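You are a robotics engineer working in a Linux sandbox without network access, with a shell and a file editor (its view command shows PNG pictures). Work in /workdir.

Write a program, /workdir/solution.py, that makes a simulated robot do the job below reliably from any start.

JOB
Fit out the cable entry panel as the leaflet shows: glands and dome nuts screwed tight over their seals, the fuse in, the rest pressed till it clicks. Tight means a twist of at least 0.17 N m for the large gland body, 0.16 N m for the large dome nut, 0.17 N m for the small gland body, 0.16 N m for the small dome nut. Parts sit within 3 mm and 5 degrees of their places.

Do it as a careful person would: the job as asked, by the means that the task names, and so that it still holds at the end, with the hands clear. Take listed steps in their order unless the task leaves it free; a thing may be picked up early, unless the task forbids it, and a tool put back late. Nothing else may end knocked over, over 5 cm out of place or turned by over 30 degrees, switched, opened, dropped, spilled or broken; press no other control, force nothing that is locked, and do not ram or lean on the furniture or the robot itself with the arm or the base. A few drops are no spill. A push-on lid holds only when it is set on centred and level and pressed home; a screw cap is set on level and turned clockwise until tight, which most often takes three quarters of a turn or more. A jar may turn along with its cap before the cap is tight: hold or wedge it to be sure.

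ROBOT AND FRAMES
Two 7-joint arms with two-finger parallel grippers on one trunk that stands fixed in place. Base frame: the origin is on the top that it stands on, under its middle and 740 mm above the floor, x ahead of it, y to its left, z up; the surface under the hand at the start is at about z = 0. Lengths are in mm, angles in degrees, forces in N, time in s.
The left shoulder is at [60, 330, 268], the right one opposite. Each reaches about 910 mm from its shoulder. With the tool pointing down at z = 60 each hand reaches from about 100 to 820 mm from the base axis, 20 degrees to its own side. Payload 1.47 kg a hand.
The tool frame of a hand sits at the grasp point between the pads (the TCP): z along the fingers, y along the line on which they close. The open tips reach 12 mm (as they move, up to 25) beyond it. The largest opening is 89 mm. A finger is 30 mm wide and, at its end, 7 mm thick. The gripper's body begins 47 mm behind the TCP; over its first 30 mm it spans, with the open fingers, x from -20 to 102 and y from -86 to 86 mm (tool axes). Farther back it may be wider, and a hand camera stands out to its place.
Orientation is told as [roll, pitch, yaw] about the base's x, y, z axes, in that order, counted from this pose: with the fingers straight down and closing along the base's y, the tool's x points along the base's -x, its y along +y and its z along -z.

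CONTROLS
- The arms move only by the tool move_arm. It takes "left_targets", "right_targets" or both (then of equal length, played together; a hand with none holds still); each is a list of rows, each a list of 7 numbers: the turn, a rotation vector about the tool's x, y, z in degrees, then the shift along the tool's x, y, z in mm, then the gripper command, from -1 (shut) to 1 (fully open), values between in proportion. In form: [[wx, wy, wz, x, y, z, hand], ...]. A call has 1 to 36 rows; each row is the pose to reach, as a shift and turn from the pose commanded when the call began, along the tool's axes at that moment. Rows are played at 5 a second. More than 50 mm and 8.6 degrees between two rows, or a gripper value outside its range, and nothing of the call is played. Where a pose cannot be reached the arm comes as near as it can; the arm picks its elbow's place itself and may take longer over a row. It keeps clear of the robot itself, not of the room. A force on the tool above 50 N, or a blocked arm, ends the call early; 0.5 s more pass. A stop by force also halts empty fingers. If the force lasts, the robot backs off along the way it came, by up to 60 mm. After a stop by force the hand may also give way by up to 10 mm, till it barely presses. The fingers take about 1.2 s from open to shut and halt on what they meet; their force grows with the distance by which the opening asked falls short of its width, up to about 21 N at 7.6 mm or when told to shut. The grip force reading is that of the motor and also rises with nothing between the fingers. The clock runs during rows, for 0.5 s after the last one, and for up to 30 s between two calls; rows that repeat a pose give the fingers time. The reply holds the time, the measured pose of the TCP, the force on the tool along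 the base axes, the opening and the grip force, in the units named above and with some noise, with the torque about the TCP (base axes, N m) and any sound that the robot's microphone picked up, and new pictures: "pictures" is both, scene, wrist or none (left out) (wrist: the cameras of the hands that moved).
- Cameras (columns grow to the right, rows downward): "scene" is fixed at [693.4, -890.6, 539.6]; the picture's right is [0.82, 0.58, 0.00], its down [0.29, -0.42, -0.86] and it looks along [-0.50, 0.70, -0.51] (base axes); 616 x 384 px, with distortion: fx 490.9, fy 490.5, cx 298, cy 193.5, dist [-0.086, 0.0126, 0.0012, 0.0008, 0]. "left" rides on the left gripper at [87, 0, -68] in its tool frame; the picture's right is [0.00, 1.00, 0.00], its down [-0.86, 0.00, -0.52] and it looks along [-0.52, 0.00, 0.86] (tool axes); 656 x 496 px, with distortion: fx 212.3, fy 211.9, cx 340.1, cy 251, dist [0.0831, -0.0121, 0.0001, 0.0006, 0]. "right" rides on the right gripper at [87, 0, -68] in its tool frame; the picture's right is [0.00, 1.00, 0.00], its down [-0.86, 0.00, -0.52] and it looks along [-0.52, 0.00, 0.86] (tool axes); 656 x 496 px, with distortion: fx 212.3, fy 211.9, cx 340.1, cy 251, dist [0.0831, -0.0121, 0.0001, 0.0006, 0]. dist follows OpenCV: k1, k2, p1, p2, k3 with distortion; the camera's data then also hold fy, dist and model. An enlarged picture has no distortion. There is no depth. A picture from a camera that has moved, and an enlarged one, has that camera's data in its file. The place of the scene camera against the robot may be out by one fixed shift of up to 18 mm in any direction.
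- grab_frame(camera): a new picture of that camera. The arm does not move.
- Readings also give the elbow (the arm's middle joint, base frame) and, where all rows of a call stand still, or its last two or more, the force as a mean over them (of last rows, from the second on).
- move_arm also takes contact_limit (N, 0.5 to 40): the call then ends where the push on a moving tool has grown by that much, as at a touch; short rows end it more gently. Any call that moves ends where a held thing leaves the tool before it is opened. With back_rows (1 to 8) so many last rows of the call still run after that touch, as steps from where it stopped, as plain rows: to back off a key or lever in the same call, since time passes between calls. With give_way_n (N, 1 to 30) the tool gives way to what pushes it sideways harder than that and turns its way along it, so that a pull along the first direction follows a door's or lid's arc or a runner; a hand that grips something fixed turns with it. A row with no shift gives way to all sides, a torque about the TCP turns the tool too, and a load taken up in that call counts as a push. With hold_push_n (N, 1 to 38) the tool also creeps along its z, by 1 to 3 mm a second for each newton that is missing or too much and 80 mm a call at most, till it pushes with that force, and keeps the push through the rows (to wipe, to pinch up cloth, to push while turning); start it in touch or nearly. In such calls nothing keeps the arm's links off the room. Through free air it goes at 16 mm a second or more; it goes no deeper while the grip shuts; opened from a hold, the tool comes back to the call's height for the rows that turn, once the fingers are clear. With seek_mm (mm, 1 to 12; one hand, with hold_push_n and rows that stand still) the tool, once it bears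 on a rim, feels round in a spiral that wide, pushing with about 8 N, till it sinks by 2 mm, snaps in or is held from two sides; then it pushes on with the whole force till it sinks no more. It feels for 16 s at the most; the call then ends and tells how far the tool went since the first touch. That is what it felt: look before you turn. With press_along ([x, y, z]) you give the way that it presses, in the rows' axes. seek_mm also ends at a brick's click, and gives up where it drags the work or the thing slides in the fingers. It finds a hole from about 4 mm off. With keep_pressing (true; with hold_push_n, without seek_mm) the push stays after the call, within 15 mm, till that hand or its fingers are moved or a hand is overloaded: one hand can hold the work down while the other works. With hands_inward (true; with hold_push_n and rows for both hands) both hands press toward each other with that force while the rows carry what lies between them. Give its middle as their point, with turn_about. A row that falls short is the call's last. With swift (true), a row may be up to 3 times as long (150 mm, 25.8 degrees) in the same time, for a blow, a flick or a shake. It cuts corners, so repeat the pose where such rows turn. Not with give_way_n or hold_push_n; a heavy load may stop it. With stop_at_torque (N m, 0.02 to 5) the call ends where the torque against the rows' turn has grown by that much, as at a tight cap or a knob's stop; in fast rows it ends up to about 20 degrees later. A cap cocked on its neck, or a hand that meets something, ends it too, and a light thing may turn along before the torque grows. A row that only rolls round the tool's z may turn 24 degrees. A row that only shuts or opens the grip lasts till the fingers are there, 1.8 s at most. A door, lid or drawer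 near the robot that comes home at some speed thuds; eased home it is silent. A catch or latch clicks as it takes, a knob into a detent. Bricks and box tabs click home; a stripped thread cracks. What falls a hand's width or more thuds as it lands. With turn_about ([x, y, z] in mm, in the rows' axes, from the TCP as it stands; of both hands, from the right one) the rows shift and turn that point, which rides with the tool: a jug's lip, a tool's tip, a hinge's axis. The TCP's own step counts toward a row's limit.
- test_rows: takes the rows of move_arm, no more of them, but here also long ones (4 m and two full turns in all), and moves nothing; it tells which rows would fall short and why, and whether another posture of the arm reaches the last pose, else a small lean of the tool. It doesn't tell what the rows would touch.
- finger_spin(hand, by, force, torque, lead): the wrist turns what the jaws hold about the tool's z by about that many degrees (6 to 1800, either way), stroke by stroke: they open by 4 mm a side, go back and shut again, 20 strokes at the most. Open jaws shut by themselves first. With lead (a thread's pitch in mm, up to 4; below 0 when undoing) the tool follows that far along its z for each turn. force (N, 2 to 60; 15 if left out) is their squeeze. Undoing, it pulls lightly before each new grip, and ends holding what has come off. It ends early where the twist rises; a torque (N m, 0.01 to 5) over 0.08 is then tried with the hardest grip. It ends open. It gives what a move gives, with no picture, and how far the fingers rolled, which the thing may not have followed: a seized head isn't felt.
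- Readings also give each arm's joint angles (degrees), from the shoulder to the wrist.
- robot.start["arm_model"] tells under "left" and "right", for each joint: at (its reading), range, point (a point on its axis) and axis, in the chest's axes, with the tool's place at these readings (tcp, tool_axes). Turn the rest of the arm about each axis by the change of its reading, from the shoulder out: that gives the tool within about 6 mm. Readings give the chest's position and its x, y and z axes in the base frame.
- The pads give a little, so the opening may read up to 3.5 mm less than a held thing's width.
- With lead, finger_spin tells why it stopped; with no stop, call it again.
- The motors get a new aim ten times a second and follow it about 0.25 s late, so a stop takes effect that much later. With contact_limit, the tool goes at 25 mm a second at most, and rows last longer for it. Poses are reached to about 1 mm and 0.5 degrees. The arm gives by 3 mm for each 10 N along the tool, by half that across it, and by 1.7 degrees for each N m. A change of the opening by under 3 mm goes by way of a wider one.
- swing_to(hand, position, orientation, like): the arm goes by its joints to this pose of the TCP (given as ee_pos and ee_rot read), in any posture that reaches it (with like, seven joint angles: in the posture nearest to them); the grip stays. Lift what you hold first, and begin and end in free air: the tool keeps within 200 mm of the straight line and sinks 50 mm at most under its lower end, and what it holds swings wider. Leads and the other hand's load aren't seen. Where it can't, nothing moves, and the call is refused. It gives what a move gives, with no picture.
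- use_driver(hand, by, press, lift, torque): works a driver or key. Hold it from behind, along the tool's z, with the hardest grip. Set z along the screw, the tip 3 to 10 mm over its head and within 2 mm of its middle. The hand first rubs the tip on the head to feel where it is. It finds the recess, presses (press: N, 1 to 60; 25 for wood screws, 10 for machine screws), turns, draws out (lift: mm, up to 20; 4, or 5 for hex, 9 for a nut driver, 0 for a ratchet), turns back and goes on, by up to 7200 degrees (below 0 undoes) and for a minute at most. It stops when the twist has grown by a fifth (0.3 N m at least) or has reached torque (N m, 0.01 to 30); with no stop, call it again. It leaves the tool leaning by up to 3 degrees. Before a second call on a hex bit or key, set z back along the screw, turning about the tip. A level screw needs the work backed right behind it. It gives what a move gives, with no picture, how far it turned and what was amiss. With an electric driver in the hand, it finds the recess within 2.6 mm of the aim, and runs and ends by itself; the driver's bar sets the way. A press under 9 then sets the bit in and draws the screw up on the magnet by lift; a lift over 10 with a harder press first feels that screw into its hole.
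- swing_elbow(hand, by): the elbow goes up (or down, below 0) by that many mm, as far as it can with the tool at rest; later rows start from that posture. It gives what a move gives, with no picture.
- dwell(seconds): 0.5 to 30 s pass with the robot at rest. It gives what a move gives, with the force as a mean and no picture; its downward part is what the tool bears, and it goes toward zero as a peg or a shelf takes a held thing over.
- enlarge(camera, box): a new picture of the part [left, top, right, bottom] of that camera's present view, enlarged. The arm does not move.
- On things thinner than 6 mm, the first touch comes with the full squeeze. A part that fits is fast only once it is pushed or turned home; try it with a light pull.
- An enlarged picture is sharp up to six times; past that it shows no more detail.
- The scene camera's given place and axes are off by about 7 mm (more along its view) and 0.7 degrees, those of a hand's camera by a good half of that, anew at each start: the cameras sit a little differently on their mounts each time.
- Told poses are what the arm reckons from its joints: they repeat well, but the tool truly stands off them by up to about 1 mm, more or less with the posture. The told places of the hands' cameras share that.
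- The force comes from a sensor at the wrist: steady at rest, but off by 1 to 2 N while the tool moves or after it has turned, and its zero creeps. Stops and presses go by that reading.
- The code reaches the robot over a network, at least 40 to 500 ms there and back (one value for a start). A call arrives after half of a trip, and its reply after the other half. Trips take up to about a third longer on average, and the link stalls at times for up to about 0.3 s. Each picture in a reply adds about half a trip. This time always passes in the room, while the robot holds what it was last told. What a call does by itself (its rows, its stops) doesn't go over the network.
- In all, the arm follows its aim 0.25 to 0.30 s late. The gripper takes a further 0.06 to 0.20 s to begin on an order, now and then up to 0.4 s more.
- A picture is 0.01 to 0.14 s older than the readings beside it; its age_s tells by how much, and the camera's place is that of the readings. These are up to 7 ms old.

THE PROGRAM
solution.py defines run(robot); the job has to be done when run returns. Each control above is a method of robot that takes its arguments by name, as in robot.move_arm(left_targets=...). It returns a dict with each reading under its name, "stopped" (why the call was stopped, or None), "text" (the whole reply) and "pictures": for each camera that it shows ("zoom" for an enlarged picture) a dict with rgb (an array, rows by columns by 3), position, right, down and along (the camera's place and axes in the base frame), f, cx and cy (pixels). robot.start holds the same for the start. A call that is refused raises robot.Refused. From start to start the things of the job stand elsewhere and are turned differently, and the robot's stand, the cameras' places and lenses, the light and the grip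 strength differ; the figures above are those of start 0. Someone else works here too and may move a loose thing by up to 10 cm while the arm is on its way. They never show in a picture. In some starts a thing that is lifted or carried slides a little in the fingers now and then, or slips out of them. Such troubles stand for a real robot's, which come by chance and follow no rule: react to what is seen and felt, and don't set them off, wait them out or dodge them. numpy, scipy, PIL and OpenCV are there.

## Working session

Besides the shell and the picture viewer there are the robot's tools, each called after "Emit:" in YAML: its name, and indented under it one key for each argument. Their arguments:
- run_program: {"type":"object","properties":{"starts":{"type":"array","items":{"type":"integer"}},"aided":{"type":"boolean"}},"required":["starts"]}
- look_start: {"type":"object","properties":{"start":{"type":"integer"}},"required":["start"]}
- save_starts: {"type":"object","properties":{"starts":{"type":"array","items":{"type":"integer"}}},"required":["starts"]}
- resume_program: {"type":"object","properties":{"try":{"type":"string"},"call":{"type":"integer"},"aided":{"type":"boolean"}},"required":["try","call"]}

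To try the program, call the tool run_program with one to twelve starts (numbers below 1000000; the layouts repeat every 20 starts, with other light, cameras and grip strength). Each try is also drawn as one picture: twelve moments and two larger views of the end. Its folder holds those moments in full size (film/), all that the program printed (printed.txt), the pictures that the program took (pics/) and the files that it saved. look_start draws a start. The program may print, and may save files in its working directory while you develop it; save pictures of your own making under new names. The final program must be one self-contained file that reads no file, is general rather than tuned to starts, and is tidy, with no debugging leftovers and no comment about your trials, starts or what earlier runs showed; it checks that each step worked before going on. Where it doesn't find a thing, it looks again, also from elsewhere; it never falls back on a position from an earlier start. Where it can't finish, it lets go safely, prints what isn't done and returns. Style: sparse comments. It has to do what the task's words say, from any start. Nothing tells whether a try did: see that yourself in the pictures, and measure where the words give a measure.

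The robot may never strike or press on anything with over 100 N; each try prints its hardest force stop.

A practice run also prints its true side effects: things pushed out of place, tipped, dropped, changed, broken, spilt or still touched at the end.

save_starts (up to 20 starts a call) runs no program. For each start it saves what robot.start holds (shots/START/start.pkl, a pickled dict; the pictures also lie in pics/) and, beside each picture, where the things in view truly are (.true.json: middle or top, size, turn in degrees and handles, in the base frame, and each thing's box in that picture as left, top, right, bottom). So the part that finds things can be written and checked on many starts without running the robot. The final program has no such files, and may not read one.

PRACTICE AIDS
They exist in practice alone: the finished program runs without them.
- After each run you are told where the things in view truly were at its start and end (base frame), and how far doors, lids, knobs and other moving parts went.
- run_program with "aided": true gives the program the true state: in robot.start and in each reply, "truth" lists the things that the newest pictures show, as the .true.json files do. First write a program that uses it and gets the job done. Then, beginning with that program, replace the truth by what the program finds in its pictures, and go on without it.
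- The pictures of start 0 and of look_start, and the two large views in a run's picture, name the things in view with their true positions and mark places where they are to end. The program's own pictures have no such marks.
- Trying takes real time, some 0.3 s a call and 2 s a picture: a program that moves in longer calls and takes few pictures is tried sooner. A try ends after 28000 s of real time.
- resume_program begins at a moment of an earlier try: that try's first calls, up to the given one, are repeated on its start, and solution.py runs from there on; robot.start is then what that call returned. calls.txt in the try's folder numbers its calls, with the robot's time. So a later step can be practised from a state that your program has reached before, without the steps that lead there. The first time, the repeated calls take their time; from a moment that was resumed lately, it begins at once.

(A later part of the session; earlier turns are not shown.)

```bash
cd /workdir && cat src/a_base.py src/b_view.py src/c_panel.py
```

```text
"""Fits out the cable entry panel: two glands, indicator, inlet, fuse holder, grommet, fuse and cap."""
import re
from collections import namedtuple

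import cv2
import numpy as np
from scipy import ndimage
from scipy.optimize import least_squares
from scipy.spatial.transform import Rotation

UP = np.array([0.0, 0.0, 1.0])
DOWN = np.diag([-1.0, 1.0, -1.0])


class Trouble(Exception):
    pass


# ---------------------------------------------------------------- geometry

def wrap(angle, period=360.0):
    return (angle + period / 2) % period - period / 2


def turn(axes, angles):
    return Rotation.from_euler(axes, angles, degrees=True).as_matrix()


def spin(vector):
    return Rotation.from_rotvec(vector, degrees=True).as_matrix()


def spin_of(matrix):
    return Rotation.from_matrix(matrix).as_rotvec(degrees=True)


def unit(vectors):
    return vectors / (np.linalg.norm(vectors, axis=-1, keepdims=True) + 1e-12)


def bearing(vector):
    return np.degrees(np.arctan2(vector[1], vector[0]))


class Pose(namedtuple("Pose", "p R")):
    def __call__(self, points):
        return np.asarray(points, float) @ self.R.T + self.p

    def __matmul__(self, other):
        return Pose(self(other.p), self.R @ other.R)

    def inverse(self):
        return Pose(-self.R.T @ self.p, self.R.T)

    def shifted(self, step):
        return Pose(self.p + step, self.R)

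    def toward(self, other, share):
        return Pose(self.p + share * (other.p - self.p), self.R @ spin(share * spin_of(self.R.T @ other.R)))

    def apart(self, other):
        return np.linalg.norm(np.r_[other.p - self.p, spin_of(self.R.T @ other.R)])

    @property
    def yaw(self):
        return bearing(self.R[:, 1]) - 90

    @property
    def tilt(self):
        return np.degrees(np.arccos(np.clip(self.R[2, 2], -1, 1)))


def level(point, yaw=0.0):
    return Pose(np.array(point, float), turn("z", yaw))


def hanging(point, yaw):
    return Pose(np.array(point, float), turn("z", yaw) @ DOWN)


def polygon(radius, corners=40):
    angles = np.arange(corners) * 2 * np.pi / corners
    return radius * np.c_[np.cos(angles), np.sin(angles)]


def rectangle(x, y):
    return np.array([[x, y], [-x, y], [-x, -y], [x, -y]], float)


def keyed(x, y, chamfer):
    return np.array([[x, y - chamfer], [x - chamfer, y], [chamfer - x, y], [-x, y - chamfer], [-x, -y], [x, -y]])


def at_height(outline, z):
    return np.c_[outline, np.full(len(outline), float(z))]


def along(starts, ends, spacing):
    """Evenly spaced points on line segments, with each one's direction and segment."""
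    counts = np.maximum(1, np.round(np.linalg.norm(ends - starts, axis=1) / spacing)).astype(int)
    index = np.repeat(np.arange(len(starts)), counts)
    share = (np.arange(len(index)) - (np.cumsum(counts) - counts)[index] + 0.5) / counts[index]
    return starts[index] + share[:, None] * (ends - starts)[index], unit(ends - starts)[index], index


def around(ring, spacing):
    return along(ring, np.roll(ring, -1, axis=0), spacing)[:2]


def grid(*axes):
    return np.stack(np.meshgrid(*axes, indexing="ij"), -1).reshape(-1, len(axes))


# ---------------------------------------------------------------- pictures

class View:
    """A picture with its camera. The mount error is a shift, a turn and a change of focal length."""

    def __init__(self, picture, mount=np.zeros(7), table=None):
        self.rgb = cv2.GaussianBlur(np.asarray(picture["rgb"], np.float32), (0, 0), 0.7)
        axes = np.array([picture[key] for key in ("right", "down", "along")], float).T
        self.told = Pose(np.array(picture["position"], float), axes)
        self.told_focal = np.array([picture["f"], picture.get("fy", picture["f"])], float)
        self.centre = np.array([picture["cx"], picture["cy"]], float)
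        self.dist = np.array(picture.get("dist", np.zeros(5)), float)
        self.size = np.array(self.rgb.shape[1::-1])
        self.table = self.table_colour() if table is None else table
        self.hand, self.fingers, self.screens = None, [], []
        self.remount(mount)

    def remount(self, mount):
        self.pose = self.told @ Pose(mount[:3], spin(mount[3:6]))
        self.focal = self.told_focal * (1 + mount[6] / 100)

    def table_colour(self):
        pixels = self.rgb[::4, ::4].reshape(-1, 3)
        green = (pixels[:, 1] > 1.25 * pixels[:, 0]) & (pixels[:, 1] > pixels[:, 2]) & (pixels[:, 1] > 50)
        return np.median(pixels[green], axis=0) if green.sum() > 50 else np.array([80.0, 125.0, 105.0])

    def project(self, points):
        local = (points - self.pose.p) @ self.pose.R
        depth = np.where(local[..., 2] > 0.4 * np.hypot(local[..., 0], local[..., 1]), local[..., 2], np.nan)
        x, y = local[..., 0] / depth, local[..., 1] / depth
        k1, k2, p1, p2, k3 = self.dist
        r2 = x * x + y * y
        k = 1 + r2 * (k1 + r2 * (k2 + r2 * k3))
        bent = [x * k + 2 * p1 * x * y + p2 * (r2 + 2 * x * x), y * k + p1 * (r2 + 2 * y * y) + 2 * p2 * x * y]
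        return np.stack(bent, -1) * self.focal + self.centre

    def cast(self, pixels, z):
        k = np.array([[self.focal[0], 0, self.centre[0]], [0, self.focal[1], self.centre[1]], [0, 0, 1]])
        flat = cv2.undistortPoints(np.asarray(pixels, float).reshape(-1, 1, 2), k, self.dist)[:, 0]
        rays = np.c_[flat, np.ones(len(flat))] @ self.pose.R.T
        return self.pose.p + rays * ((z - self.pose.p[2]) / np.minimum(rays[:, 2], -1e-3))[:, None]

    def pixel_size(self, point):
        return (point - self.pose.p) @ self.pose.R[:, 2] / self.focal[0]

    def sample(self, image, pixels):
        """Values of a float image at pixels; NaN outside the picture."""
        flat = np.nan_to_num(pixels.reshape(-1, 2), nan=-9.0).astype(np.float32)
        table = np.pad(flat, ((0, 1024 - len(flat) % 1024), (0, 0))).reshape(-1, 1024, 2)
        values = cv2.remap(image, table, None, cv2.INTER_LINEAR, borderValue=(np.nan,) * 4)
        return values.reshape(-1, *image.shape[2:])[:len(flat)].reshape(pixels.shape[:-1] + image.shape[2:])

    def at(self, image, points):
        return self.sample(image, self.project(points))

    @property
    def tones(self):
        """Lightness, redness and blueness against the table top; 0 is neutral in the last two."""
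        logs = np.log(self.rgb + 6) - np.log(self.table + 6).astype(np.float32)
        return np.dstack([logs.mean(2), logs[..., 0] - logs[..., 1] - 0.42, logs[..., 2] - logs[..., 1] - 0.16])

    @property
    def matter(self):
        """From 0 where the green table shows to 1 where something else does."""
        light, red, blue = np.moveaxis(self.tones, 2, 0)
        green = -red / 0.42 * np.exp(np.clip(light, 0, 0.4))
        return np.clip(np.max([(0.75 - green) / 0.5, (blue - 0.05) / 0.2, (-0.9 - light) / 0.4], axis=0), 0, 1)

    def edges(self, points, tangents, reach):
        """Looks across model edges, up to reach mm either way: where they show, their normals and contrast."""
        pixels = self.project(points)
        normals = unit(self.project(points + 0.1 * tangents) - pixels) @ [[0, -1], [1, 0]]
        span = max(2.5, reach / np.median(self.pixel_size(points)))
        steps = np.arange(-np.ceil(span) - 1, np.ceil(span) + 1.1, 0.5)
        profile = self.sample(self.rgb, pixels[:, None] + steps[:, None] * normals[:, None])
        slope = np.nan_to_num(np.linalg.norm(profile[:, 2:] - profile[:, :-2], axis=2))
        peaks = (slope[:, 1:-1] >= slope[:, :-2]) & (slope[:, 1:-1] > slope[:, 2:])
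        steps = steps[2:-2]
        best = np.argmax(peaks * np.sqrt(slope[:, 1:-1]) * np.exp(-(steps / span) ** 2), axis=1)
        rows = np.arange(len(points))
        before, peak, after = (slope[rows, best + k] for k in range(3))
        offset = steps[best] + 0.25 * (after - before) / np.maximum(2 * peak - before - after, 1e-3)
        contrast = peak * peaks[rows, best] / np.sqrt(profile[rows, best + 2].mean(1) + 10)
        seen = np.isfinite(profile).all(axis=(1, 2))
        return pixels + offset[:, None] * normals, normals, np.where(seen, contrast, np.nan)


def align(views, model, guess, spread, reaches, start=None):
    """Fits parameters so that a model's edges fall on those in the views.

    model(x, view) gives the visible edge points and tangents in the model's own frame and a function
    that turns parameters and such points into pixels. Returns the parameters and the share of edges found.
    """
    x, spread = np.array(guess if start is None else start, float), np.array(spread, float)
    free = np.flatnonzero(spread)
    support = 0.0
    for reach in reaches:
        matches = []
        for view in views:
            points, tangents, place = model(x, view)
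            if len(points) > 5:
                world = place(x, points)
                found, normals, contrast = view.edges(world, place(x, points + tangents) - world, reach)
                seen = np.isfinite(contrast)
                matches.append((view, place, points[seen], found[seen], normals[seen], contrast[seen],
                                view.pixel_size(world[seen])))
        if sum(len(match[2]) for match in matches) < 10:
            return x, 0.0

        def gaps(x):
            return np.concatenate([((view.project(place(x, points)) - found) * normals).sum(1) * scale
                                   for view, place, points, found, normals, _, scale in matches])

        trust = np.clip(np.concatenate([match[5] for match in matches]) - 0.2, 0, 1)
        noise = np.maximum(0.25 * reach, 0.5 * np.concatenate([match[6] for match in matches]))
        gap = gaps(x)
        slopes = np.stack([(gaps(x + 0.01 * np.eye(len(x))[k]) - gap) / 0.01 for k in free], 1)
        gap, slopes = np.nan_to_num(gap, nan=99.0), np.nan_to_num(slopes)
        step = np.zeros(len(free))
        for _ in range(6):
            # Neighbouring edge points share their errors, hence the 0.1.
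            weights = 0.1 * trust / (1 + ((gap + slopes @ step) / noise / 1.5) ** 2) ** 2 / noise ** 2
            stiffness = slopes.T @ (weights[:, None] * slopes) + np.diag(spread[free] ** -2.0)
            step = np.linalg.solve(stiffness, (guess - x)[free] / spread[free] ** 2 - slopes.T @ (weights * gap))
        x[free] += step
        support = np.mean(np.clip(2 * trust, 0, 1) / (1 + ((gap + slopes @ step) / noise / 2) ** 4))
    return x, support


# ---------------------------------------------------------------- panel and leaflet

PANEL_TOP = 45.0
HOLES = {
    "M32": ((-85, 4), polygon(15.6)),
    "M25": ((-18, 4), polygon(12.3)),
    "ON": ((38, 28), polygon(8.0)),
    "230 V": ((92, 28), keyed(14.05, 9.95, 6.0)),
    "FUSE": ((38, -22), polygon(6.6)),
    "DATA": ((92, -24), polygon(10.95)),
}
BOARD = np.array([[210, 0, 0], [210, 135, 265], [-210, 135, 265], [-210, 0, 0]], float)


def panel_rims(holes, spacing=1.5):
    """Edge points of the panel's top face, with the metal on their right."""
    rims = [around(at_height(HOLES[name][1] + HOLES[name][0], 0), spacing) for name in holes]
    starts, ends = np.array([[[-120, 60, 0], [120, -60, 0]], [[120, 60, 0], [-120, -60, 0]]], float)
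    rims.append(along(starts, ends, 3 * spacing)[:2])
    return [np.vstack(column) for column in zip(*rims)]


def spread_out(points, poses):
    """Points of a model under each of many poses (x, y, yaw)."""
    flat = (points[:, 0] + 1j * points[:, 1]) * np.exp(1j * np.radians(poses[:, 2:])) + poses[:, :1] + 1j * poses[:, 1:2]
    return np.stack([flat.real, flat.imag, np.broadcast_to(points[:, 2], flat.shape)], -1)


def panel_scores(views, poses):
    inner, outer = [], []
    for centre, outline in HOLES.values():
        radius = np.linalg.norm(outline, axis=1)
        inner.append(centre + polygon(0.45 * radius.min(), 6))
        outer.append(centre + polygon(radius.max() + 5, 6))
    for side in (-1, 1):
        inner.append(np.c_[np.linspace(-100, 100, 6), np.full(6, 66 * side)])
        outer.append(np.c_[np.linspace(-100, 100, 6), np.full(6, 54 * side)])
    points = spread_out(at_height(np.vstack(inner + outer), PANEL_TOP), poses)
    scores = []
    for view in views:
        red = view.at(np.log(view.rgb[..., 0] + 6), points).reshape(len(poses), 2, -1, 6)
        step = red[:, 1].min(2) - red[:, 0].mean(2)
        scores.append(np.nan_to_num(np.clip(step / 0.4, -0.5, 1)).mean(1))
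    return np.max(scores, axis=0)


def find_panel(views):
    """Tries the hole pattern in every direction from each yellow patch that may be a clamp."""
    best, best_score = None, 0.55
    yaws = np.arange(-180, 180, 2.0)
    heading = np.c_[np.cos(np.radians(yaws)), np.sin(np.radians(yaws))]
    for view in views:
        light, red, blue = np.moveaxis(view.tones, 2, 0)
        yellow = (blue < -0.4) & (red > 0.05) & (red < 0.55) & (light > -0.6)
        _, _, stats, centres = cv2.connectedComponentsWithStats(yellow.astype(np.uint8))
        for area, centre in zip(stats[1:, 4], centres[1:]):
            clamp = view.cast(centre, PANEL_TOP + 4)[0]
            if not 150 < area * view.pixel_size(clamp) ** 2 < 3000 or np.linalg.norm(clamp) > 1000:
                continue
            poses = np.vstack([np.c_[clamp[:2] + 142 * end * heading, yaws] for end in (-1, 1)])
            nudges = grid([-4, -2, 0, 2, 4], [-4, -2, 0, 2, 4], [-1, 0, 1])
            poses = (poses[np.argsort(-panel_scores([view], poses))[:3], None] + nudges).reshape(-1, 3)
            scores = panel_scores([view], poses)
            if scores.max() > best_score:
                best, best_score = poses[scores.argmax()], scores.max()
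    trace("panel", best, best_score)
    return None if best is None else level([*best[:2], PANEL_TOP], best[2])


def hides_wall(points, tangents, pose, view):
    """Rim points behind which the sheet's own thickness does not show."""
    return (np.cross(UP, tangents) * unit(pose.inverse()(view.pose.p) - points)).sum(1) < 0.12


def calibrate(views, panel):
    """The hand camera's mount error and the panel's pose, from views taken all round."""
    points, tangents = panel_rims(HOLES)
    centres = at_height([centre for centre, _ in HOLES.values()], 0)

    def pose_of(x):
        return level([x[7], x[8], PANEL_TOP], x[9])

    def model(x, view):
        def place(x, points):
            view.remount(x[:7])
            return pose_of(x)(points)
        keep = hides_wall(points, tangents, pose_of(x), view)
        return points[keep], tangents[keep], place

    guess = np.r_[np.zeros(7), panel.p[:2], panel.yaw]
    spread = np.array([5, 5, 5, 0.7, 0.7, 0.7, 0.2, 15, 15, 4])
    poses = guess[7:] + grid(np.arange(-22, 23, 2), np.arange(-22, 23, 2), np.arange(-3, 4))
    sightings = []
    for view in views:
        view.remount(guess[:7])
        scores = panel_scores([view], poses)
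        if scores.max() > 0.6:
            *place, yaw = poses[scores > scores.max() - 0.03].mean(0)
            sightings.append((view, view.project(level([*place, PANEL_TOP], yaw)(centres))))

    def misses(x):
        pixels = [(view.project(model(x, view)[2](x, centres)) - seen) * view.pixel_size(panel.p)
                  for view, seen in sightings]
        return np.nan_to_num(np.r_[np.ravel(pixels) / 3, (x - guess) / spread])

    start = least_squares(misses, guess, loss="soft_l1", x_scale=spread).x
    x, support = align(views, model, guess, spread, (4, 3, 2, 1, 0.6, 0.6), start)
    trace("calibration", x, support)
    return x[:7], pose_of(x), support


def find_leaflet(views, panel):
    """The pose of the leaflet's lower edge: a white sheet leaning away from the panel."""
    u = np.linspace(-190, 190, 9)
    v = np.linspace(0.08, 0.5, 4)[:, None]
    inner = np.vstack([np.c_[u, np.full(9, 5), np.full(9, 10)]] +
                      [v * BOARD[1] * [0, 1, 1] + [side * 198, 0, 0] for side in (-1, 1)])
    outer = np.vstack([np.c_[u, np.full(9, -12), np.zeros(9)]] +
                      [v * BOARD[1] * [0, 1, 1] + [side * 224, 0, 0] for side in (-1, 1)])
    papers = [view.matter * np.clip(view.tones[..., 0] / 0.2 + 0.5, 0, 1) for view in views]

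    def best_of(poses, blur):
        points = spread_out(np.vstack([inner, outer]), poses)
        total = 0
        for view, paper in zip(views, papers):
            seen = view.at(cv2.GaussianBlur(paper, (0, 0), blur), points)
            total = total + np.nan_to_num(seen[:, :len(inner)] - seen[:, len(inner):]).mean(1)
        return poses[np.argsort(-total)[:5]], total.max() / len(views)

    places = grid(np.arange(-300, 301, 25), np.arange(80, 400, 12), np.arange(-42, 43, 6))
    poses, _ = best_of(np.c_[panel(at_height(places[:, :2], 0))[:, :2], places[:, 2] + panel.yaw], 3)
    nudges = grid(np.arange(-15, 16, 5), np.arange(-15, 16, 5), np.arange(-4, 5, 2))
    poses, score = best_of((poses[:, None] + nudges).reshape(-1, 3), 2)
    if score < 0.15:
        return None
    points, tangents = along(BOARD[[3, 0, 2]], BOARD[[0, 1, 3]], 8)[:2]
    x, support = align(views, lambda x, view: (points, tangents, lambda x, p: level([x[0], x[1], 0], x[2])(p)),
                       poses[0], [8, 8, 2], (10, 6, 4))
    trace("leaflet", x, score, support)
    return level([x[0], x[1], 0], x[2])
```

```bash
cd /workdir && cat src/d_shape.py src/e_parts.py src/f_room.py src/g_arm.py
```

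```text
# ---------------------------------------------------------------- shapes

class Solid:
    """The convex body between two rings of corners that run anticlockwise."""

    def __init__(self, low, high):
        self.low, self.high = low, high
        self.sides = unit(np.cross(np.roll(low, -1, axis=0) - low, high - low))
        axis = unit(high.mean(0) - low.mean(0))
        self.normals = np.vstack([self.sides, axis, -axis])
        self.offsets = (self.normals * np.vstack([low, high[0], low[0]])).sum(1)

    def hides(self, points, eye, margin):
        room = self.offsets + margin - points @ self.normals.T
        rate = (eye - points) @ self.normals.T
        share = room / np.where(rate == 0, 1e-9, rate)
        return np.where(rate >= 0, share, 1).min(1) > np.maximum(np.where(rate < 0, share, 0).max(1), 0)


def in_sight(points, eye, solids, margin):
    hidden = np.zeros(len(points), bool)
    for solid in solids:
        hidden |= solid.hides(points, eye, margin)
    return ~hidden


def lathe(*profile):
    rings = [at_height(polygon(radius), z) for z, radius in profile]
    return [Solid(low, high) for low, high in zip(rings, rings[1:]) if high[0, 2] > low[0, 2]]


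def prism(low, high, outline):
    return [Solid(at_height(outline, low), at_height(outline, high))]


def hexagon(across_flats):
    return polygon(across_flats / np.sqrt(3), 6)


class Shape:
    """A stack of solids standing on z = 0, with the rims of its openings. Period is its symmetry in degrees."""

    def __init__(self, solids, rims=(), period=0):
        self.solids, self.period = solids, period
        self.corners = np.vstack([np.vstack([solid.low, solid.high]) for solid in solids])
        self.height, self.radius = self.corners[:, 2].max(), np.linalg.norm(self.corners[:, :2], axis=1).max()
        self.spacing = min(1.5, self.radius / 8)
        rings = {ring.tobytes(): ring for solid in solids for ring in (solid.low, solid.high)}
        creases = [around(ring, self.spacing) for ring in rings.values()]
        creases += [along(s.low, s.high, self.spacing)[:2] for s in solids if len(s.low) < 10]
        self.creases = [np.vstack(column) for column in zip(*creases)]
        self.rims = [around(at_height(polygon(rim) if np.isscalar(rim) else rim, z), self.spacing) for z, rim in rims]

    def outline(self, eye):
        """The edge points that an eye sees, and their tangents."""
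        edges = [self.creases]
        for solid in self.solids:
            facing = (solid.sides * (eye - solid.low)).sum(1) > 0
            limb = facing != np.roll(facing, 1)
            if len(solid.low) >= 10 and limb.any():
                edges.append(along(solid.low[limb], solid.high[limb], self.spacing)[:2])
        points, tangents = (np.vstack(column) for column in zip(*edges))
        keep = in_sight(points, eye, self.solids, -0.05)
        keep &= np.linalg.norm(np.cross(tangents, unit(eye - points)), axis=1) > 0.35
        edges = [(points[keep], tangents[keep])] + (self.rims if eye[2] > self.height else [])
        return [np.vstack(column) for column in zip(*edges)]

    def visible(self, pose, view):
        points, tangents = self.outline(pose.inverse()(view.pose.p))
        keep = in_sight(pose(points), view.pose.p, view.screens, 0.4)
        return points[keep], tangents[keep]

    def across(self, angle):
        """Its width between jaws that are turned against it by this angle."""
        return np.ptp(self.corners @ turn("z", angle)[:, 1])

    def placed(self, pose):
        return [Solid(pose(solid.low), pose(solid.high)) for solid in self.solids]

    def box(self, pose, margin):
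        side = self.radius + margin
        return pose(grid([-side, side], [-side, side], [-margin / 2, self.height + margin / 2]))


def search(shape, views, poses, shifts, blur):
    """Among the poses, each moved by each of the shifts, the one whose outline best lies on edges."""
    scores = np.zeros((len(poses), len(shifts)))
    for view in views:
        sigma = blur / view.pixel_size(poses[0].p)
        smooth = cv2.GaussianBlur(view.rgb, (0, 0), sigma)
        gain = 2.5 * np.hypot(sigma, 1) / 8 / np.sqrt(smooth.mean(2, keepdims=True) + 10)
        slopes = [cv2.Sobel(smooth, -1, *order) * gain.astype(np.float32) for order in ((1, 0), (0, 1))]
        for row, pose in zip(scores, poses):
            points, tangents = (array[::2] for array in shape.visible(pose, view))
            if len(points) < 5:
                continue
            normals = unit(view.project(pose(points + 0.1 * tangents)) - view.project(pose(points))) @ [[0, -1], [1, 0]]
            pixels = view.project(pose(points) + shifts[:, None])
            x, y = (view.sample(slope, pixels) for slope in slopes)
            across = np.linalg.norm(x * normals[:, :1] + y * normals[:, 1:], axis=2)
            lengthwise = np.linalg.norm(y * normals[:, :1] - x * normals[:, 1:], axis=2)
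            row += np.nan_to_num(np.tanh(across / 2) - np.tanh(lengthwise / 2)).mean(1)
    pose, shift = np.unravel_index(scores.argmax(), scores.shape)
    return poses[pose].shifted(shifts[shift]), scores.max() / len(views)


def refine(shape, views, guess, spread, reaches=(1.5, 1, 0.6, 0.4), frame=None, start=None):
    """Fits a shape's pose. Spread is the doubt about the guess: three shifts and three turns of the frame."""
    frame = guess if frame is None else frame

    def pose_of(x):
        return frame @ Pose(x[:3], spin(x[3:])) @ frame.inverse() @ guess

    def model(x, view):
        return *shape.visible(pose_of(x), view), lambda x, points: pose_of(x)(points)

    if start is not None:
        step = frame.inverse() @ start @ guess.inverse() @ frame
        start = np.r_[step.p, spin_of(step.R)]
    x, support = align(views, model, np.zeros(6), spread, reaches, start)
    return pose_of(x), support


# ---------------------------------------------------------------- the parts

def gland_body(thread, flats, neck, bore):
    solids = lathe((0, thread), (8, thread)) + prism(8, 18, hexagon(flats)) + lathe((18, neck), (30, neck))
    return Shape(solids, [(30, bore)], 60)


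def dome_nut(flats, bore):
    solids = prism(0, 13, hexagon(flats)) + lathe((13, flats / 2), (16.4, flats / 2), (20.7, flats / 2 - 4.1))
    return Shape(solids, [(20.7, bore + 0.7), (20, bore)], 60)


def seal(radius, bore):
    return Shape(lathe((0, radius), (20.5, radius), (22, radius - 1.5)), [(21, bore)])


def inlet():
    corner = np.array([[18, 12], [16, 14]])
    flange = np.vstack([corner, corner[::-1] * [-1, 1], -corner, corner[::-1] * [1, -1]])
    pins = [(25, rectangle(1.1, 2) + centre) for centre in ([-7, -2], [7, -2], [0, 2])]
    return Shape(prism(0, 17, keyed(13.7, 9.6, 6)) + prism(17, 27, flange), [(27, keyed(12.5, 8.3, 5))] + pins, 360)


# Tips: how far above its foot a part is gripped. Entry, seat: its foot's height at the opening and when home.
Part = namedtuple("Part", "name kind shape tone tips hole entry seat")
BLACK, GREY = (-0.55, 0, 0), (0.45, 0, 0)
PARTS = [
    Part("large gland body", "body", gland_body(15.3, 37, 15.8, 12.7), BLACK, 10.5, "M32", 45, 37),
    Part("small gland body", "body", gland_body(12, 30, 12.2, 9.1), GREY, 10.5, "M25", 45, 37),
    Part("red gland seal", "seal", seal(12.4, 7.9), (-0.1, 0.75, -0.25), 15.5, "M32", 68, 55),
    Part("blue gland seal", "seal", seal(8.9, 4.4), (0, -0.5, 0.45), 15.5, "M25", 68, 55),
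    Part("large dome nut", "nut", dome_nut(37, 8.6), BLACK, 3, "M32", 77, 62),
    Part("small dome nut", "nut", dome_nut(30, 5.0), GREY, 3, "M25", 77, 62),
    Part("green indicator", "snap", Shape(lathe((0, 7.7), (20, 7.7), (20, 11), (28, 11), (28, 9.1), (35, 8.8))),
         (-0.3, -1.15, -0.6), 22.5, "ON", 45, 25),
    Part("mains inlet", "snap", inlet(), BLACK, 19.5, "230 V", 45, 29.5),
    Part("fuse holder", "snap", Shape(lathe((0, 6.3), (20, 6.3), (20, 10), (30.7, 10)), [(30.2, 3.4)]),
         (-0.25, 0.25, -0.14), 23, "FUSE", 45, 25),
    Part("white grommet", "snap", Shape(lathe((0, 10.7), (7, 10.7), (7, 15), (15, 15), (17, 13)), [(17, 6.9), (16, 5.9)]),
         (0.6, 0, 0), 9.5, "DATA", 45, 38),
    Part("fuse", "fuse", Shape(lathe((0, 3.1), (31.5, 3.1))), GREY, 24, "FUSE", 56, 34),
    Part("fuse cap", "snap", Shape(lathe((0, 7.9), (13.3, 7.9))), (0.1, 0.5, -0.6), 3.5, "FUSE", 63, 56),
]


# ---------------------------------------------------------------- clearance

Box = namedtuple("Box", "pose half rounding")


def block(pose, low, high, rounding=0.0):
    low, high = np.array(low, float), np.array(high, float)
    return Box(pose @ level((low + high) / 2), (high - low) / 2, rounding)


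def column(pose, radius, height):
    return block(pose, [-radius, -radius, 0], [radius, radius, height], radius)


def solid_of(box):
    return Solid(*(box.pose(at_height(rectangle(*box.half[:2]), side * box.half[2])) for side in (-1, 1)))


def distance(box, points):
    """From each point to the box; below 0 inside."""
    pose, half, rounding = box
    x, y, z = np.moveaxis(np.abs((points - pose.p) @ pose.R) - half + [rounding, rounding, 0], -1, 0)
    side = np.hypot(np.maximum(x, 0), np.maximum(y, 0)) + np.minimum(np.maximum(x, y), 0) - rounding
    return np.hypot(np.maximum(side, 0), np.maximum(z, 0)) + np.minimum(np.maximum(side, z), 0)


def skin(low, high, spacing):
    points = grid(*[np.linspace(a, b, 2 + int((b - a) / spacing)) for a, b in zip(low, high)])
    return points[(np.isclose(points, low) | np.isclose(points, high)).any(1)]


def tip_reach(opening):
    """How far the finger tips stand out beyond the TCP."""
    return np.sqrt(55.0 ** 2 - (opening / 2 - 8.935) ** 2) - 30.04


def finger_blocks(opening):
    """Opposite corners of the boxes that make up both fingers, in tool axes."""
    tip, y = tip_reach(opening), opening / 2
    half = [([-15, y, tip - 18], [15, y + 7.5, tip]), ([-15, y, tip - 48], [15, y + 15, tip - 18]),
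            ([-15, y, tip - 100], [15, y + 41, tip - 48])]
    return half + [([a[0], -b[1], a[2]], [b[0], -a[1], b[2]]) for a, b in half]


HAND_BODY = np.vstack([skin([-38, -60, -170], [38, 60, -70], 26), skin([66, -18, -92], [108, 18, -47], 19),
                       skin([-45, -45, -290], [45, 45, -195], 46)])
TRUNK = [
    column(level([0, 0, 0]), 47, 86),
    block(level([0, 0, 0]), [-118, -31, 80], [78, 31, 106]),
    column(Pose(100 * UP, turn("y", -14)), 22, 700),
    column(level([60, 330, 0]), 66, 330),
    column(level([60, -330, 0]), 66, 330),
    column(level([0, 335, 0]), 48, 90),
    column(level([0, -335, 0]), 48, 90),
]


def hand_points(opening):
    fingers = [skin(low, high, 9 if high[2] > 0 else 16) for low, high in finger_blocks(opening)]
    return np.vstack(fingers + [HAND_BODY])


def fixture_boxes(panel):
    boxes = [block(panel, [-135, -60, -45], [135, 60, 0]), block(panel, [-157, -56, -45], [157, 56, -1]),
             block(panel, [-184, -13, -45], [184, 13, -36])]
    for end in (-1, 1):
        clamp = panel @ level([143 * end, 0, 0])
        boxes += [block(clamp, [-18, -15, 0], [18, 15, 4.5]), column(clamp @ level([4 * end, 0, 0]), 6, 9)]
    return boxes


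def leaflet_boxes(leaflet):
    sheet = leaflet @ Pose(np.zeros(3), turn("x", -27))
    return [block(sheet, [-213, -2, 0], [213, 172, 299]), block(leaflet, [-900, 290, 0], [900, 400, 900])]


def clearances(boxes, poses, points):
    """The least distance of the hand's points from each box (rows) in each pose (columns)."""
    cloud = np.stack([pose(points) for pose in poses])
    return np.array([distance(box, cloud).min(1) for box in boxes])


# ---------------------------------------------------------------- arm

class Arm:
    """One arm, moved in the base frame. It keeps track of the commanded pose, from which rows count."""

    def __init__(self, robot, side):
        self.robot, self.side = robot, side
        self.sign = 1 if side == "left" else -1
        self.shoulder = np.array([60.0, 330.0 * self.sign, 0.0])
        self.sounds = []
        self.read(robot.start)
        self.asked = self.opening
        self.aim, self.fixes = self.pose, 1
        self.lens = View(robot.start["pictures"][side])
        self.seat = self.pose.inverse() @ self.lens.told
        self.mount = np.zeros(7)

    def read(self, reply):
        def reading(name):
            return np.array(reply[f"{self.side}_{name}"], float)
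        self.pose = Pose(reading("ee_pos"), turn("xyz", reading("ee_rot")) @ DOWN)
        self.force, self.moment = reading("contact_force"), reading("moment")
        self.opening, self.joints = float(reading("opening")), reading("joint angles")
        self.stopped = reply["stopped"] or ""
        self.short = "out of reach" in reply["text"]
        for line in reply["text"].splitlines():
            if line.startswith("heard:"):
                self.sounds += re.findall(r"[a-z]+", line[6:])
        keep("reply", self, reply)

    def azimuth(self, point):
        return bearing(point - self.shoulder)

    def twist(self, pose):
        """The hand's turn on the arm: 0 with the camera on the side away from the shoulder."""
        return wrap(pose.yaw - self.azimuth(pose.p) - 180)

    def wound(self):
        wrist = self.sign * self.joints[6]
        return wrist + wrap(self.twist(self.aim) - wrist)

    def posed(self, point, twist):
        return hanging(point, self.azimuth(point) + 180 + twist)

    def rows(self, poses, opening=None):
        grip = np.clip((self.asked if opening is None else opening) / 44.4 - 1, -1, 1)
        rows, last = [], np.zeros(3)
        for pose in poses:
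            step = self.aim.inverse() @ pose
            vector = spin_of(step.R)
            last = min((vector + 360 * k * unit(vector) for k in (0, -1, 1)), key=lambda v: np.linalg.norm(v - last))
            rows.append([*map(float, last), *map(float, step.p), float(grip)])
        return rows

    def reaches(self, poses, opening=None):
        poses = poses[::-1][::len(poses) // 24 + 1][::-1]
        try:
            reply = self.robot.test_rows(**{f"{self.side}_targets": self.rows(poses, opening)})
        except self.robot.Refused:
            return False
        return "fall short" not in reply["text"]

    def play(self, poses, **options):
        self.read(self.robot.move_arm(**{f"{self.side}_targets": self.rows(poses)}, pictures="none", **options))
        path, self.aim = [self.aim] + poses, poses[-1]
        trace("   move", len(poses), options, self)
        if self.short or "hold_push_n" in options:
            self.aim, self.fixes = self.pose, 0
        elif self.stopped:
            path = [a.toward(b, share) for a, b in zip(path, path[1:]) for share in np.linspace(0, 1, 12)]
            self.aim, self.fixes = min(path, key=self.pose.apart), min(self.fixes, 1)
        return not (self.stopped or self.short)

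    def line(self, goal, step=45.0, start=None):
        start = self.aim if start is None else start
        angle = np.linalg.norm(spin_of(start.R.T @ goal.R))
        count = int(np.ceil(max(np.linalg.norm(goal.p - start.p) / step, angle / 8, 1e-3)))
        return [start.toward(goal, k / count) for k in range(1, count + 1)]

    def follow(self, poses, **options):
        return all(self.play(poses[k:k + 36], **options) for k in range(0, len(poses), 36))

    def glide(self, poses):
        """Moves through free air, settles, and corrects the idea of the commanded pose by the reading."""
        if not self.follow(poses + poses[-1:]):
            return False
        self.fixes = min(self.fixes + 1, 6)
        self.aim = self.aim.toward(self.pose, 1 / self.fixes)
        return True

    def go(self, goal, step=45.0):
        for _ in range(3):
            if self.glide(self.line(goal, step)):
                return True
            if "left the tool" not in self.stopped:
                break
        return False

    def jaws(self, opening):
        self.asked = opening
        self.play([self.aim])

    def lower(self, depth, limit, step=1.0):
        """Goes straight down. False if it met more than limit newtons on the way."""
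        poses = self.line(self.aim.shifted(-depth * UP), step)
        return self.follow(poses + poses[-1:], contact_limit=limit)

    def lift(self, height, step=30.0):
        return self.go(self.aim.shifted(height * UP), step)

    def roll(self, angle, lead=0.0, rate=23.0, rest=0, **options):
        """Turns the hand clockwise, as seen from above, sinking by lead mm a turn."""
        shares = np.linspace(0, 1, int(np.ceil(abs(angle) / rate)) + 1)[1:]
        poses = [self.aim @ level(lead * angle / 360 * share * UP, angle * share) for share in shares]
        return self.follow(poses + poses[-1:] * rest, **options)

    def view_of(self, picture):
        view = View(picture, self.mount, self.lens.table)
        # The camera's place is taken from the hand's, so that what is seen and what is moved share one frame.
        view.hand = Pose(self.pose.p, view.told.R @ self.seat.R.T)
        view.told = view.hand @ self.seat
        view.remount(self.mount)
        view.fingers = [block(view.hand, *corners) for corners in finger_blocks(self.opening)]
        keep("picture", self, picture, view)
        return view

    def picture(self):
        return self.view_of(self.robot.grab_frame(camera=self.side)["pictures"][self.side])

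    def close_up(self, points):
        """An enlarged picture that takes in these points."""
        self.lens.told = self.pose @ self.seat
        self.lens.remount(self.mount)
        pixels = np.clip(np.nan_to_num(self.lens.project(points)), 0, self.lens.size - 1)
        half = np.clip((pixels.max(0) - pixels.min(0)) / 2, [55, 42], self.lens.size / 2)
        middle = np.clip((pixels.max(0) + pixels.min(0)) / 2, half, self.lens.size - half)
        box = [float(value) for value in np.r_[middle - half, middle + half]]
        return self.view_of(self.robot.enlarge(camera=self.side, box=box)["pictures"]["zoom"])
```

```bash
cd /workdir && cat src/g_table.py src/h_cell.py
```

```text
# ---------------------------------------------------------------- what stands on the table

CELL = 2.0
RACK = Shape(prism(0, 16, rectangle(60, 20)), period=180)
SOCKETS = ([-40, 0, 4], [0, 0, 4], [40, 0, 4])


class Thing:
    """A loose thing as seen from high up, with the parts that it has turned out not to be."""

    def __init__(self, foot, radius, tone, doubt):
        self.foot, self.radius, self.tone, self.doubt = foot, radius, tone, doubt
        self.is_not = set()

    def box(self):
        return column(level(self.foot), self.radius + 3, 37 if self.foot[2] else 32)

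    def unlike(self, part):
        racked = part.shape.height > 30.5
        size = 0 if self.foot[2] else abs(self.radius - 0.45 * part.shape.across(0)) / 6
        return tone_gap(self.tone, part.tone) + size + (racked != bool(self.foot[2])) + self.doubt


def tone_gap(a, b):
    return np.linalg.norm(np.subtract(a, b) / [0.5, 0.25, 0.25])


def rack_box(rack):
    return block(rack, [-60, -20, 0], [60, 20, 15.8])


def shroud(box):
    """Points all round a box."""
    ring = polygon(1, 24) @ turn("z", 7.5)[:2, :2]
    ring = box.rounding * ring + np.sign(ring) * (box.half[:2] - box.rounding)
    return box.pose(np.vstack([at_height(ring, z) for z in np.linspace(-1, 1, 12) * box.half[2]]))


def blind(view, boxes):
    """A picture that is NaN where the boxes are in the way, and 0 elsewhere."""
    mask = np.zeros(view.size[::-1], np.uint8)
    for box in boxes:
        pixels = view.project(shroud(box))
        pixels = pixels[np.isfinite(pixels).all(1)]
        if len(pixels) > 2:
            cv2.fillConvexPoly(mask, cv2.convexHull(np.clip(pixels, -3000, 3000).astype(np.int32)), 1)
    return np.where(cv2.dilate(mask, np.ones((3, 3))), np.nan, 0).astype(np.float32)


def disc(radius):
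    return cv2.getStructuringElement(cv2.MORPH_ELLIPSE, (2 * round(radius / CELL) + 1,) * 2)


def find_rack(taken, places):
    """The block with three sockets: the best match of its rectangle in the map of taken places."""
    offsets = at_height(grid(*[np.arange(-37, 38) * CELL] * 2), 0)
    best, best_score = None, 0.6
    for yaw in np.arange(0, 180, 3.0):
        gap = distance(block(level([0, 0, 0], yaw), [-60, -20, -99], [60, 20, 99]), offsets).reshape(75, 75)
        inside, border = gap < -1, (gap > 1) & (gap < 11)
        scores = cv2.filter2D(taken, -1, (inside / inside.sum() - border / border.sum()).astype(np.float32))
        if scores.max() > best_score:
            best, best_score = level(places[np.unravel_index(scores.argmax(), scores.shape)] * [1, 1, 0], yaw), scores.max()
    trace("rack", best, best_score)
    return best


def take_stock(views, boxes, middle):
    """Carves away all places where some view shows bare table. Returns the rack and the things that are left."""
    steps = np.arange(-500, 501, CELL)
    places = at_height(grid(middle[0] + steps, middle[1] + steps), 10).reshape(len(steps), len(steps), 3)
    blinds = [blind(view, boxes + view.fingers) for view in views]
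    seen = np.array([view.at(view.matter + mask, places) for view, mask in zip(views, blinds)])
    taken = np.nan_to_num(np.fmin.reduce(seen)) > 0.4
    taken &= (np.linalg.norm(places - middle, axis=2) < 500) & (places[..., 0] > -90)
    for box in boxes:
        taken[taken] = distance(box, places[taken]) > 3
    taken = ndimage.binary_fill_holes(cv2.morphologyEx(taken.astype(np.uint8), cv2.MORPH_CLOSE, disc(4)))
    tones = [view.tones + mask[..., None] for view, mask in zip(views, blinds)]

    def thing_at(foot, radius, z):
        points = foot + at_height(np.vstack([polygon(0.55 * radius, 12), polygon(0.8 * radius, 12)]), z)
        samples = np.vstack([view.at(tone, points) for view, tone in zip(views, tones)] + [np.zeros(3)])
        doubt = max(0.0, np.linalg.norm(foot - middle) - 380, 20 - foot[0]) / 60
        return Thing(foot, radius, np.nanmedian(samples, axis=0), doubt)

    things = []
    rack = find_rack(taken.astype(np.float32), places)
    if rack is not None:
        things += [thing_at(rack(socket), radius, 30) for socket, radius in zip(SOCKETS, (8, 3, 8))]
        taken &= distance(rack_box(rack), places) > 5
    depth = cv2.GaussianBlur(ndimage.distance_transform_edt(taken) * CELL, (0, 0), 1)
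    while depth.max() > 4 and len(things) < 60:
        peak = np.unravel_index(depth.argmax(), depth.shape)
        radius, reach = depth[peak] + 0.7, np.linalg.norm(places - places[peak], axis=2)
        centre = places[(reach < radius + 4) & taken].mean(0)
        things.append(thing_at(centre * [1, 1, 0], radius, 12))
        depth[reach < radius + 9] = 0
    return rack, things


# ---------------------------------------------------------------- the work place

MAX_TWIST = 165.0
SURVEY = [(430, -10, 0), (430, -55, 0), (430, -90, 0), (430, 35, 0)]


class Cell:
    """The working arm with what it knows of its surroundings."""

    def __init__(self, robot):
        self.robot = robot
        self.arm = self.panel = self.leaflet = self.rack = None
        self.things = []
        self.fitted = []

    def fixtures(self):
        return TRUNK + fixture_boxes(self.panel) + leaflet_boxes(self.leaflet)

    def boxes(self, without=None):
        """All obstacles, but for one loose thing or what is fitted in one hole."""
        boxes = self.fixtures() + [thing.box() for thing in self.things if thing is not without]
        boxes += [column(pose, part.shape.radius, part.shape.height) for part, pose in self.fitted if part.hole != without]
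        return boxes if self.rack is None else boxes + [rack_box(self.rack)]

    def look(self, points, without=None):
        """A close-up of the points that knows what may hide them."""
        view = self.arm.close_up(points)
        boxes = view.fingers + ([] if self.rack is None else [rack_box(self.rack)])
        view.screens = [solid_of(box) for box in boxes + fixture_boxes(self.panel.shifted(-0.6 * UP))[:2]]
        for part, pose in self.fitted:
            if part is not without and np.linalg.norm(pose.p - points.mean(0)) < 90:
                view.screens += part.shape.placed(pose)
        return view

    def handiest(self, hands, opening, without=None, twist=None):
        """The hand poses that leave room all round, in order of how much, and of how little the wrist must turn."""
        arm, boxes, points = self.arm, self.boxes(without), hand_points(opening)
        gaps = np.min([clearances(boxes, [hand.shifted(z * UP) for hand in hands], points) for z in (0, 40, 90)], axis=0)
        twists = np.array([arm.twist(hand) for hand in hands])
        cost = (np.clip(8 - gaps, 0, None) ** 2).sum(0) + np.abs(twists - (arm.wound() if twist is None else twist)) / 40
        cost += np.clip(np.abs(twists) - 135, 0, None) / 5 if twist is None else 0
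        # The robot itself refuses what would touch its own body.
        possible = (gaps[len(TRUNK):].min(0) > 0.3) & (np.abs(twists) <= MAX_TWIST)
        return [hands[k] for k in np.argsort(cost) if possible[k]]

    def routes(self, goal):
        """Ways to a hanging pose, lowest first: up, across straight or in an arc, and down."""
        arm = self.arm
        start, twists = arm.aim, (arm.wound(), arm.twist(goal))
        radii = [np.linalg.norm((pose.p - arm.shoulder)[:2]) for pose in (start, goal)]
        azimuths = [arm.azimuth(pose.p) for pose in (start, goal)]
        lowest = max(start.p[2], goal.p[2])
        shares = np.linspace(0, 1, 200)
        for z in [lowest] + [z for z in (125, 150, 190, 250, 330) if z > lowest + 10]:
            straight = at_height((start.p + shares[:, None] * (goal.p - start.p))[:, :2], z)
            angles = np.radians(np.interp(shares, [0, 1], azimuths))
            ways = [straight]
            for pull in (0, 70, 140):
                radius = np.interp(shares, [0, 1], radii) - pull * np.sin(np.pi * shares)
                ways.append(arm.shoulder + at_height(radius[:, None] * np.c_[np.cos(angles), np.sin(angles)], z))
            for way in ways:
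                if np.linalg.norm((way - arm.shoulder)[:, :2], axis=1).min() < min(*radii, 230) - 15:
                    continue
                twist = np.interp(shares, [0, 1], twists)
                yaws = np.degrees(np.arctan2(*(way - arm.shoulder).T[1::-1])) + twist
                cost = np.maximum(np.linalg.norm(np.diff(way, axis=0), axis=1) / 45, np.abs(np.diff(yaws)) / 8)
                cost = np.r_[0, np.cumsum(cost + 1e-6)]
                marks = np.interp(np.linspace(0, cost[-1], int(cost[-1]) + 2), cost, shares)
                across = [arm.posed(np.array([np.interp(mark, shares, axis) for axis in way.T]),
                                    np.interp(mark, shares, twist)) for mark in marks]
                up = arm.line(across[0]) if z > start.p[2] + 3 else []
                down = arm.line(goal, start=across[-1]) if z > goal.p[2] + 0.01 else []
                yield up, across[1:], down

    def way_to(self, goal, load=None, onward=None):
        """The first clear way to the goal from which the arm can also go on straight to the onward pose."""
        arm, boxes = self.arm, self.boxes()
        points = hand_points(arm.opening) if load is None else np.vstack([hand_points(arm.opening), load])
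        ends = clearances(boxes, [arm.aim, goal], points).min(1)
        margins = np.minimum(12.0, ends - 0.25 * np.abs(ends) - 0.5)
        sequel = [] if onward is None else arm.line(onward, start=goal)
        refusals = 0
        for up, across, down in self.routes(goal):
            poses = up + across + down
            between = [a.toward(b, 0.5) for a, b in zip([arm.aim] + poses, poses)]
            if (clearances(boxes, poses + between, points).min(1) >= margins).all():
                if arm.reaches(poses + sequel):
                    trace("  way to", goal.p, arm.twist(goal), "at", across[0].p[2])
                    return poses
                refusals += 1
                if refusals > 5:
                    break
        trace("  no way to", goal.p, arm.twist(goal), refusals)
        return None

    def travel(self, goal, onward=None):
        way = self.way_to(goal, onward=onward)
        return way is not None and self.arm.glide(way)

    def overhead(self, radius, azimuth, twist):
        """Swings high above everything to a survey pose and takes a picture."""
        arm = self.arm
        arm.go(Pose(np.r_[arm.aim.p[:2], max(arm.aim.p[2], 340.0)], arm.aim.R))
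        goal = arm.posed(arm.shoulder + level([0, 0, 340], arm.sign * azimuth)([radius, 0, 0]), twist)
        for up, across, down in self.routes(goal):
            if arm.reaches(up + across + down):
                arm.glide(up + across + down)
                break
        return arm.picture()

    def choose_arm(self):
        """Takes the arm nearer to the panel and lifts the other out of the way."""
        arms = [Arm(self.robot, side) for side in ("left", "right")]
        panel = find_panel([View(picture) for picture in self.robot.start["pictures"].values()])
        for arm in arms:
            arm.go(Pose(np.r_[arm.aim.p[:2], 380.0], arm.aim.R))
        for twist in (0, 90, -90):
            if panel is None:
                for arm in arms:
                    arm.roll(arm.wound() - twist, rest=1)
                scene = View(self.robot.grab_frame(camera="scene")["pictures"]["scene"])
                panel = find_panel([arm.picture() for arm in arms] + [scene])
        if panel is None:
            raise Trouble("the panel was not found")
        self.arm, idle = sorted(arms, key=lambda arm: np.linalg.norm(panel.p - arm.shoulder))
        outward = unit((idle.aim.p - idle.shoulder) * [1, 1, 0])
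        idle.go(Pose(idle.shoulder + 330 * outward + 780 * UP, spin(90 * np.cross(outward, UP)) @ idle.aim.R))

    def get_bearings(self):
        """Finds panel and leaflet and calibrates the hand camera on the panel's holes."""
        arm = self.arm
        arm.jaws(0)
        views = [self.overhead(*pose) for pose in SURVEY]
        arm.lens.table = np.median([view.table_colour() for view in views], axis=0)
        for view in views:
            view.table = arm.lens.table
        for extra in ((360, -30, 90), (360, -30, -90), None):
            self.panel = find_panel(views)
            if self.panel is not None:
                arm.mount, self.panel, support = calibrate(views, self.panel)
                self.leaflet = find_leaflet(views, self.panel)
                if self.leaflet is not None and support > 0.4:
                    break
            if extra is None:
                raise Trouble("the panel and the leaflet could not be made out")
            views.append(self.overhead(*extra))
        corners = self.panel(at_height(rectangle(118, 68), 0))
        for z in (135, 170):
            near = []
            for twist in (-135, -45, 45, 135):
                goal = arm.posed(self.panel.p, twist)
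                if self.travel(arm.posed(np.r_[goal([-50, 0, 0])[:2], z], twist)):
                    near.append(arm.close_up(corners))
            arm.mount, self.panel, support = calibrate(views + near, self.panel)
            if len(near) > 2 and support > 0.6:
                for view in views:
                    view.remount(arm.mount)
                return self.take_in(views)
        raise Trouble("the hand camera could not be calibrated")

    def take_in(self, views):
        self.rack, self.things = None, []
        self.rack, self.things = take_stock(views, self.boxes(), self.panel.p)
        trace("stock", len(self.things), [(thing.foot[:2].round(), round(thing.radius)) for thing in self.things])

    def survey(self, poses):
        self.arm.lift(max(0.0, 340 - self.arm.aim.p[2]), 45)
        self.arm.jaws(0)
        self.take_in([self.overhead(*pose) for pose in poses])
```

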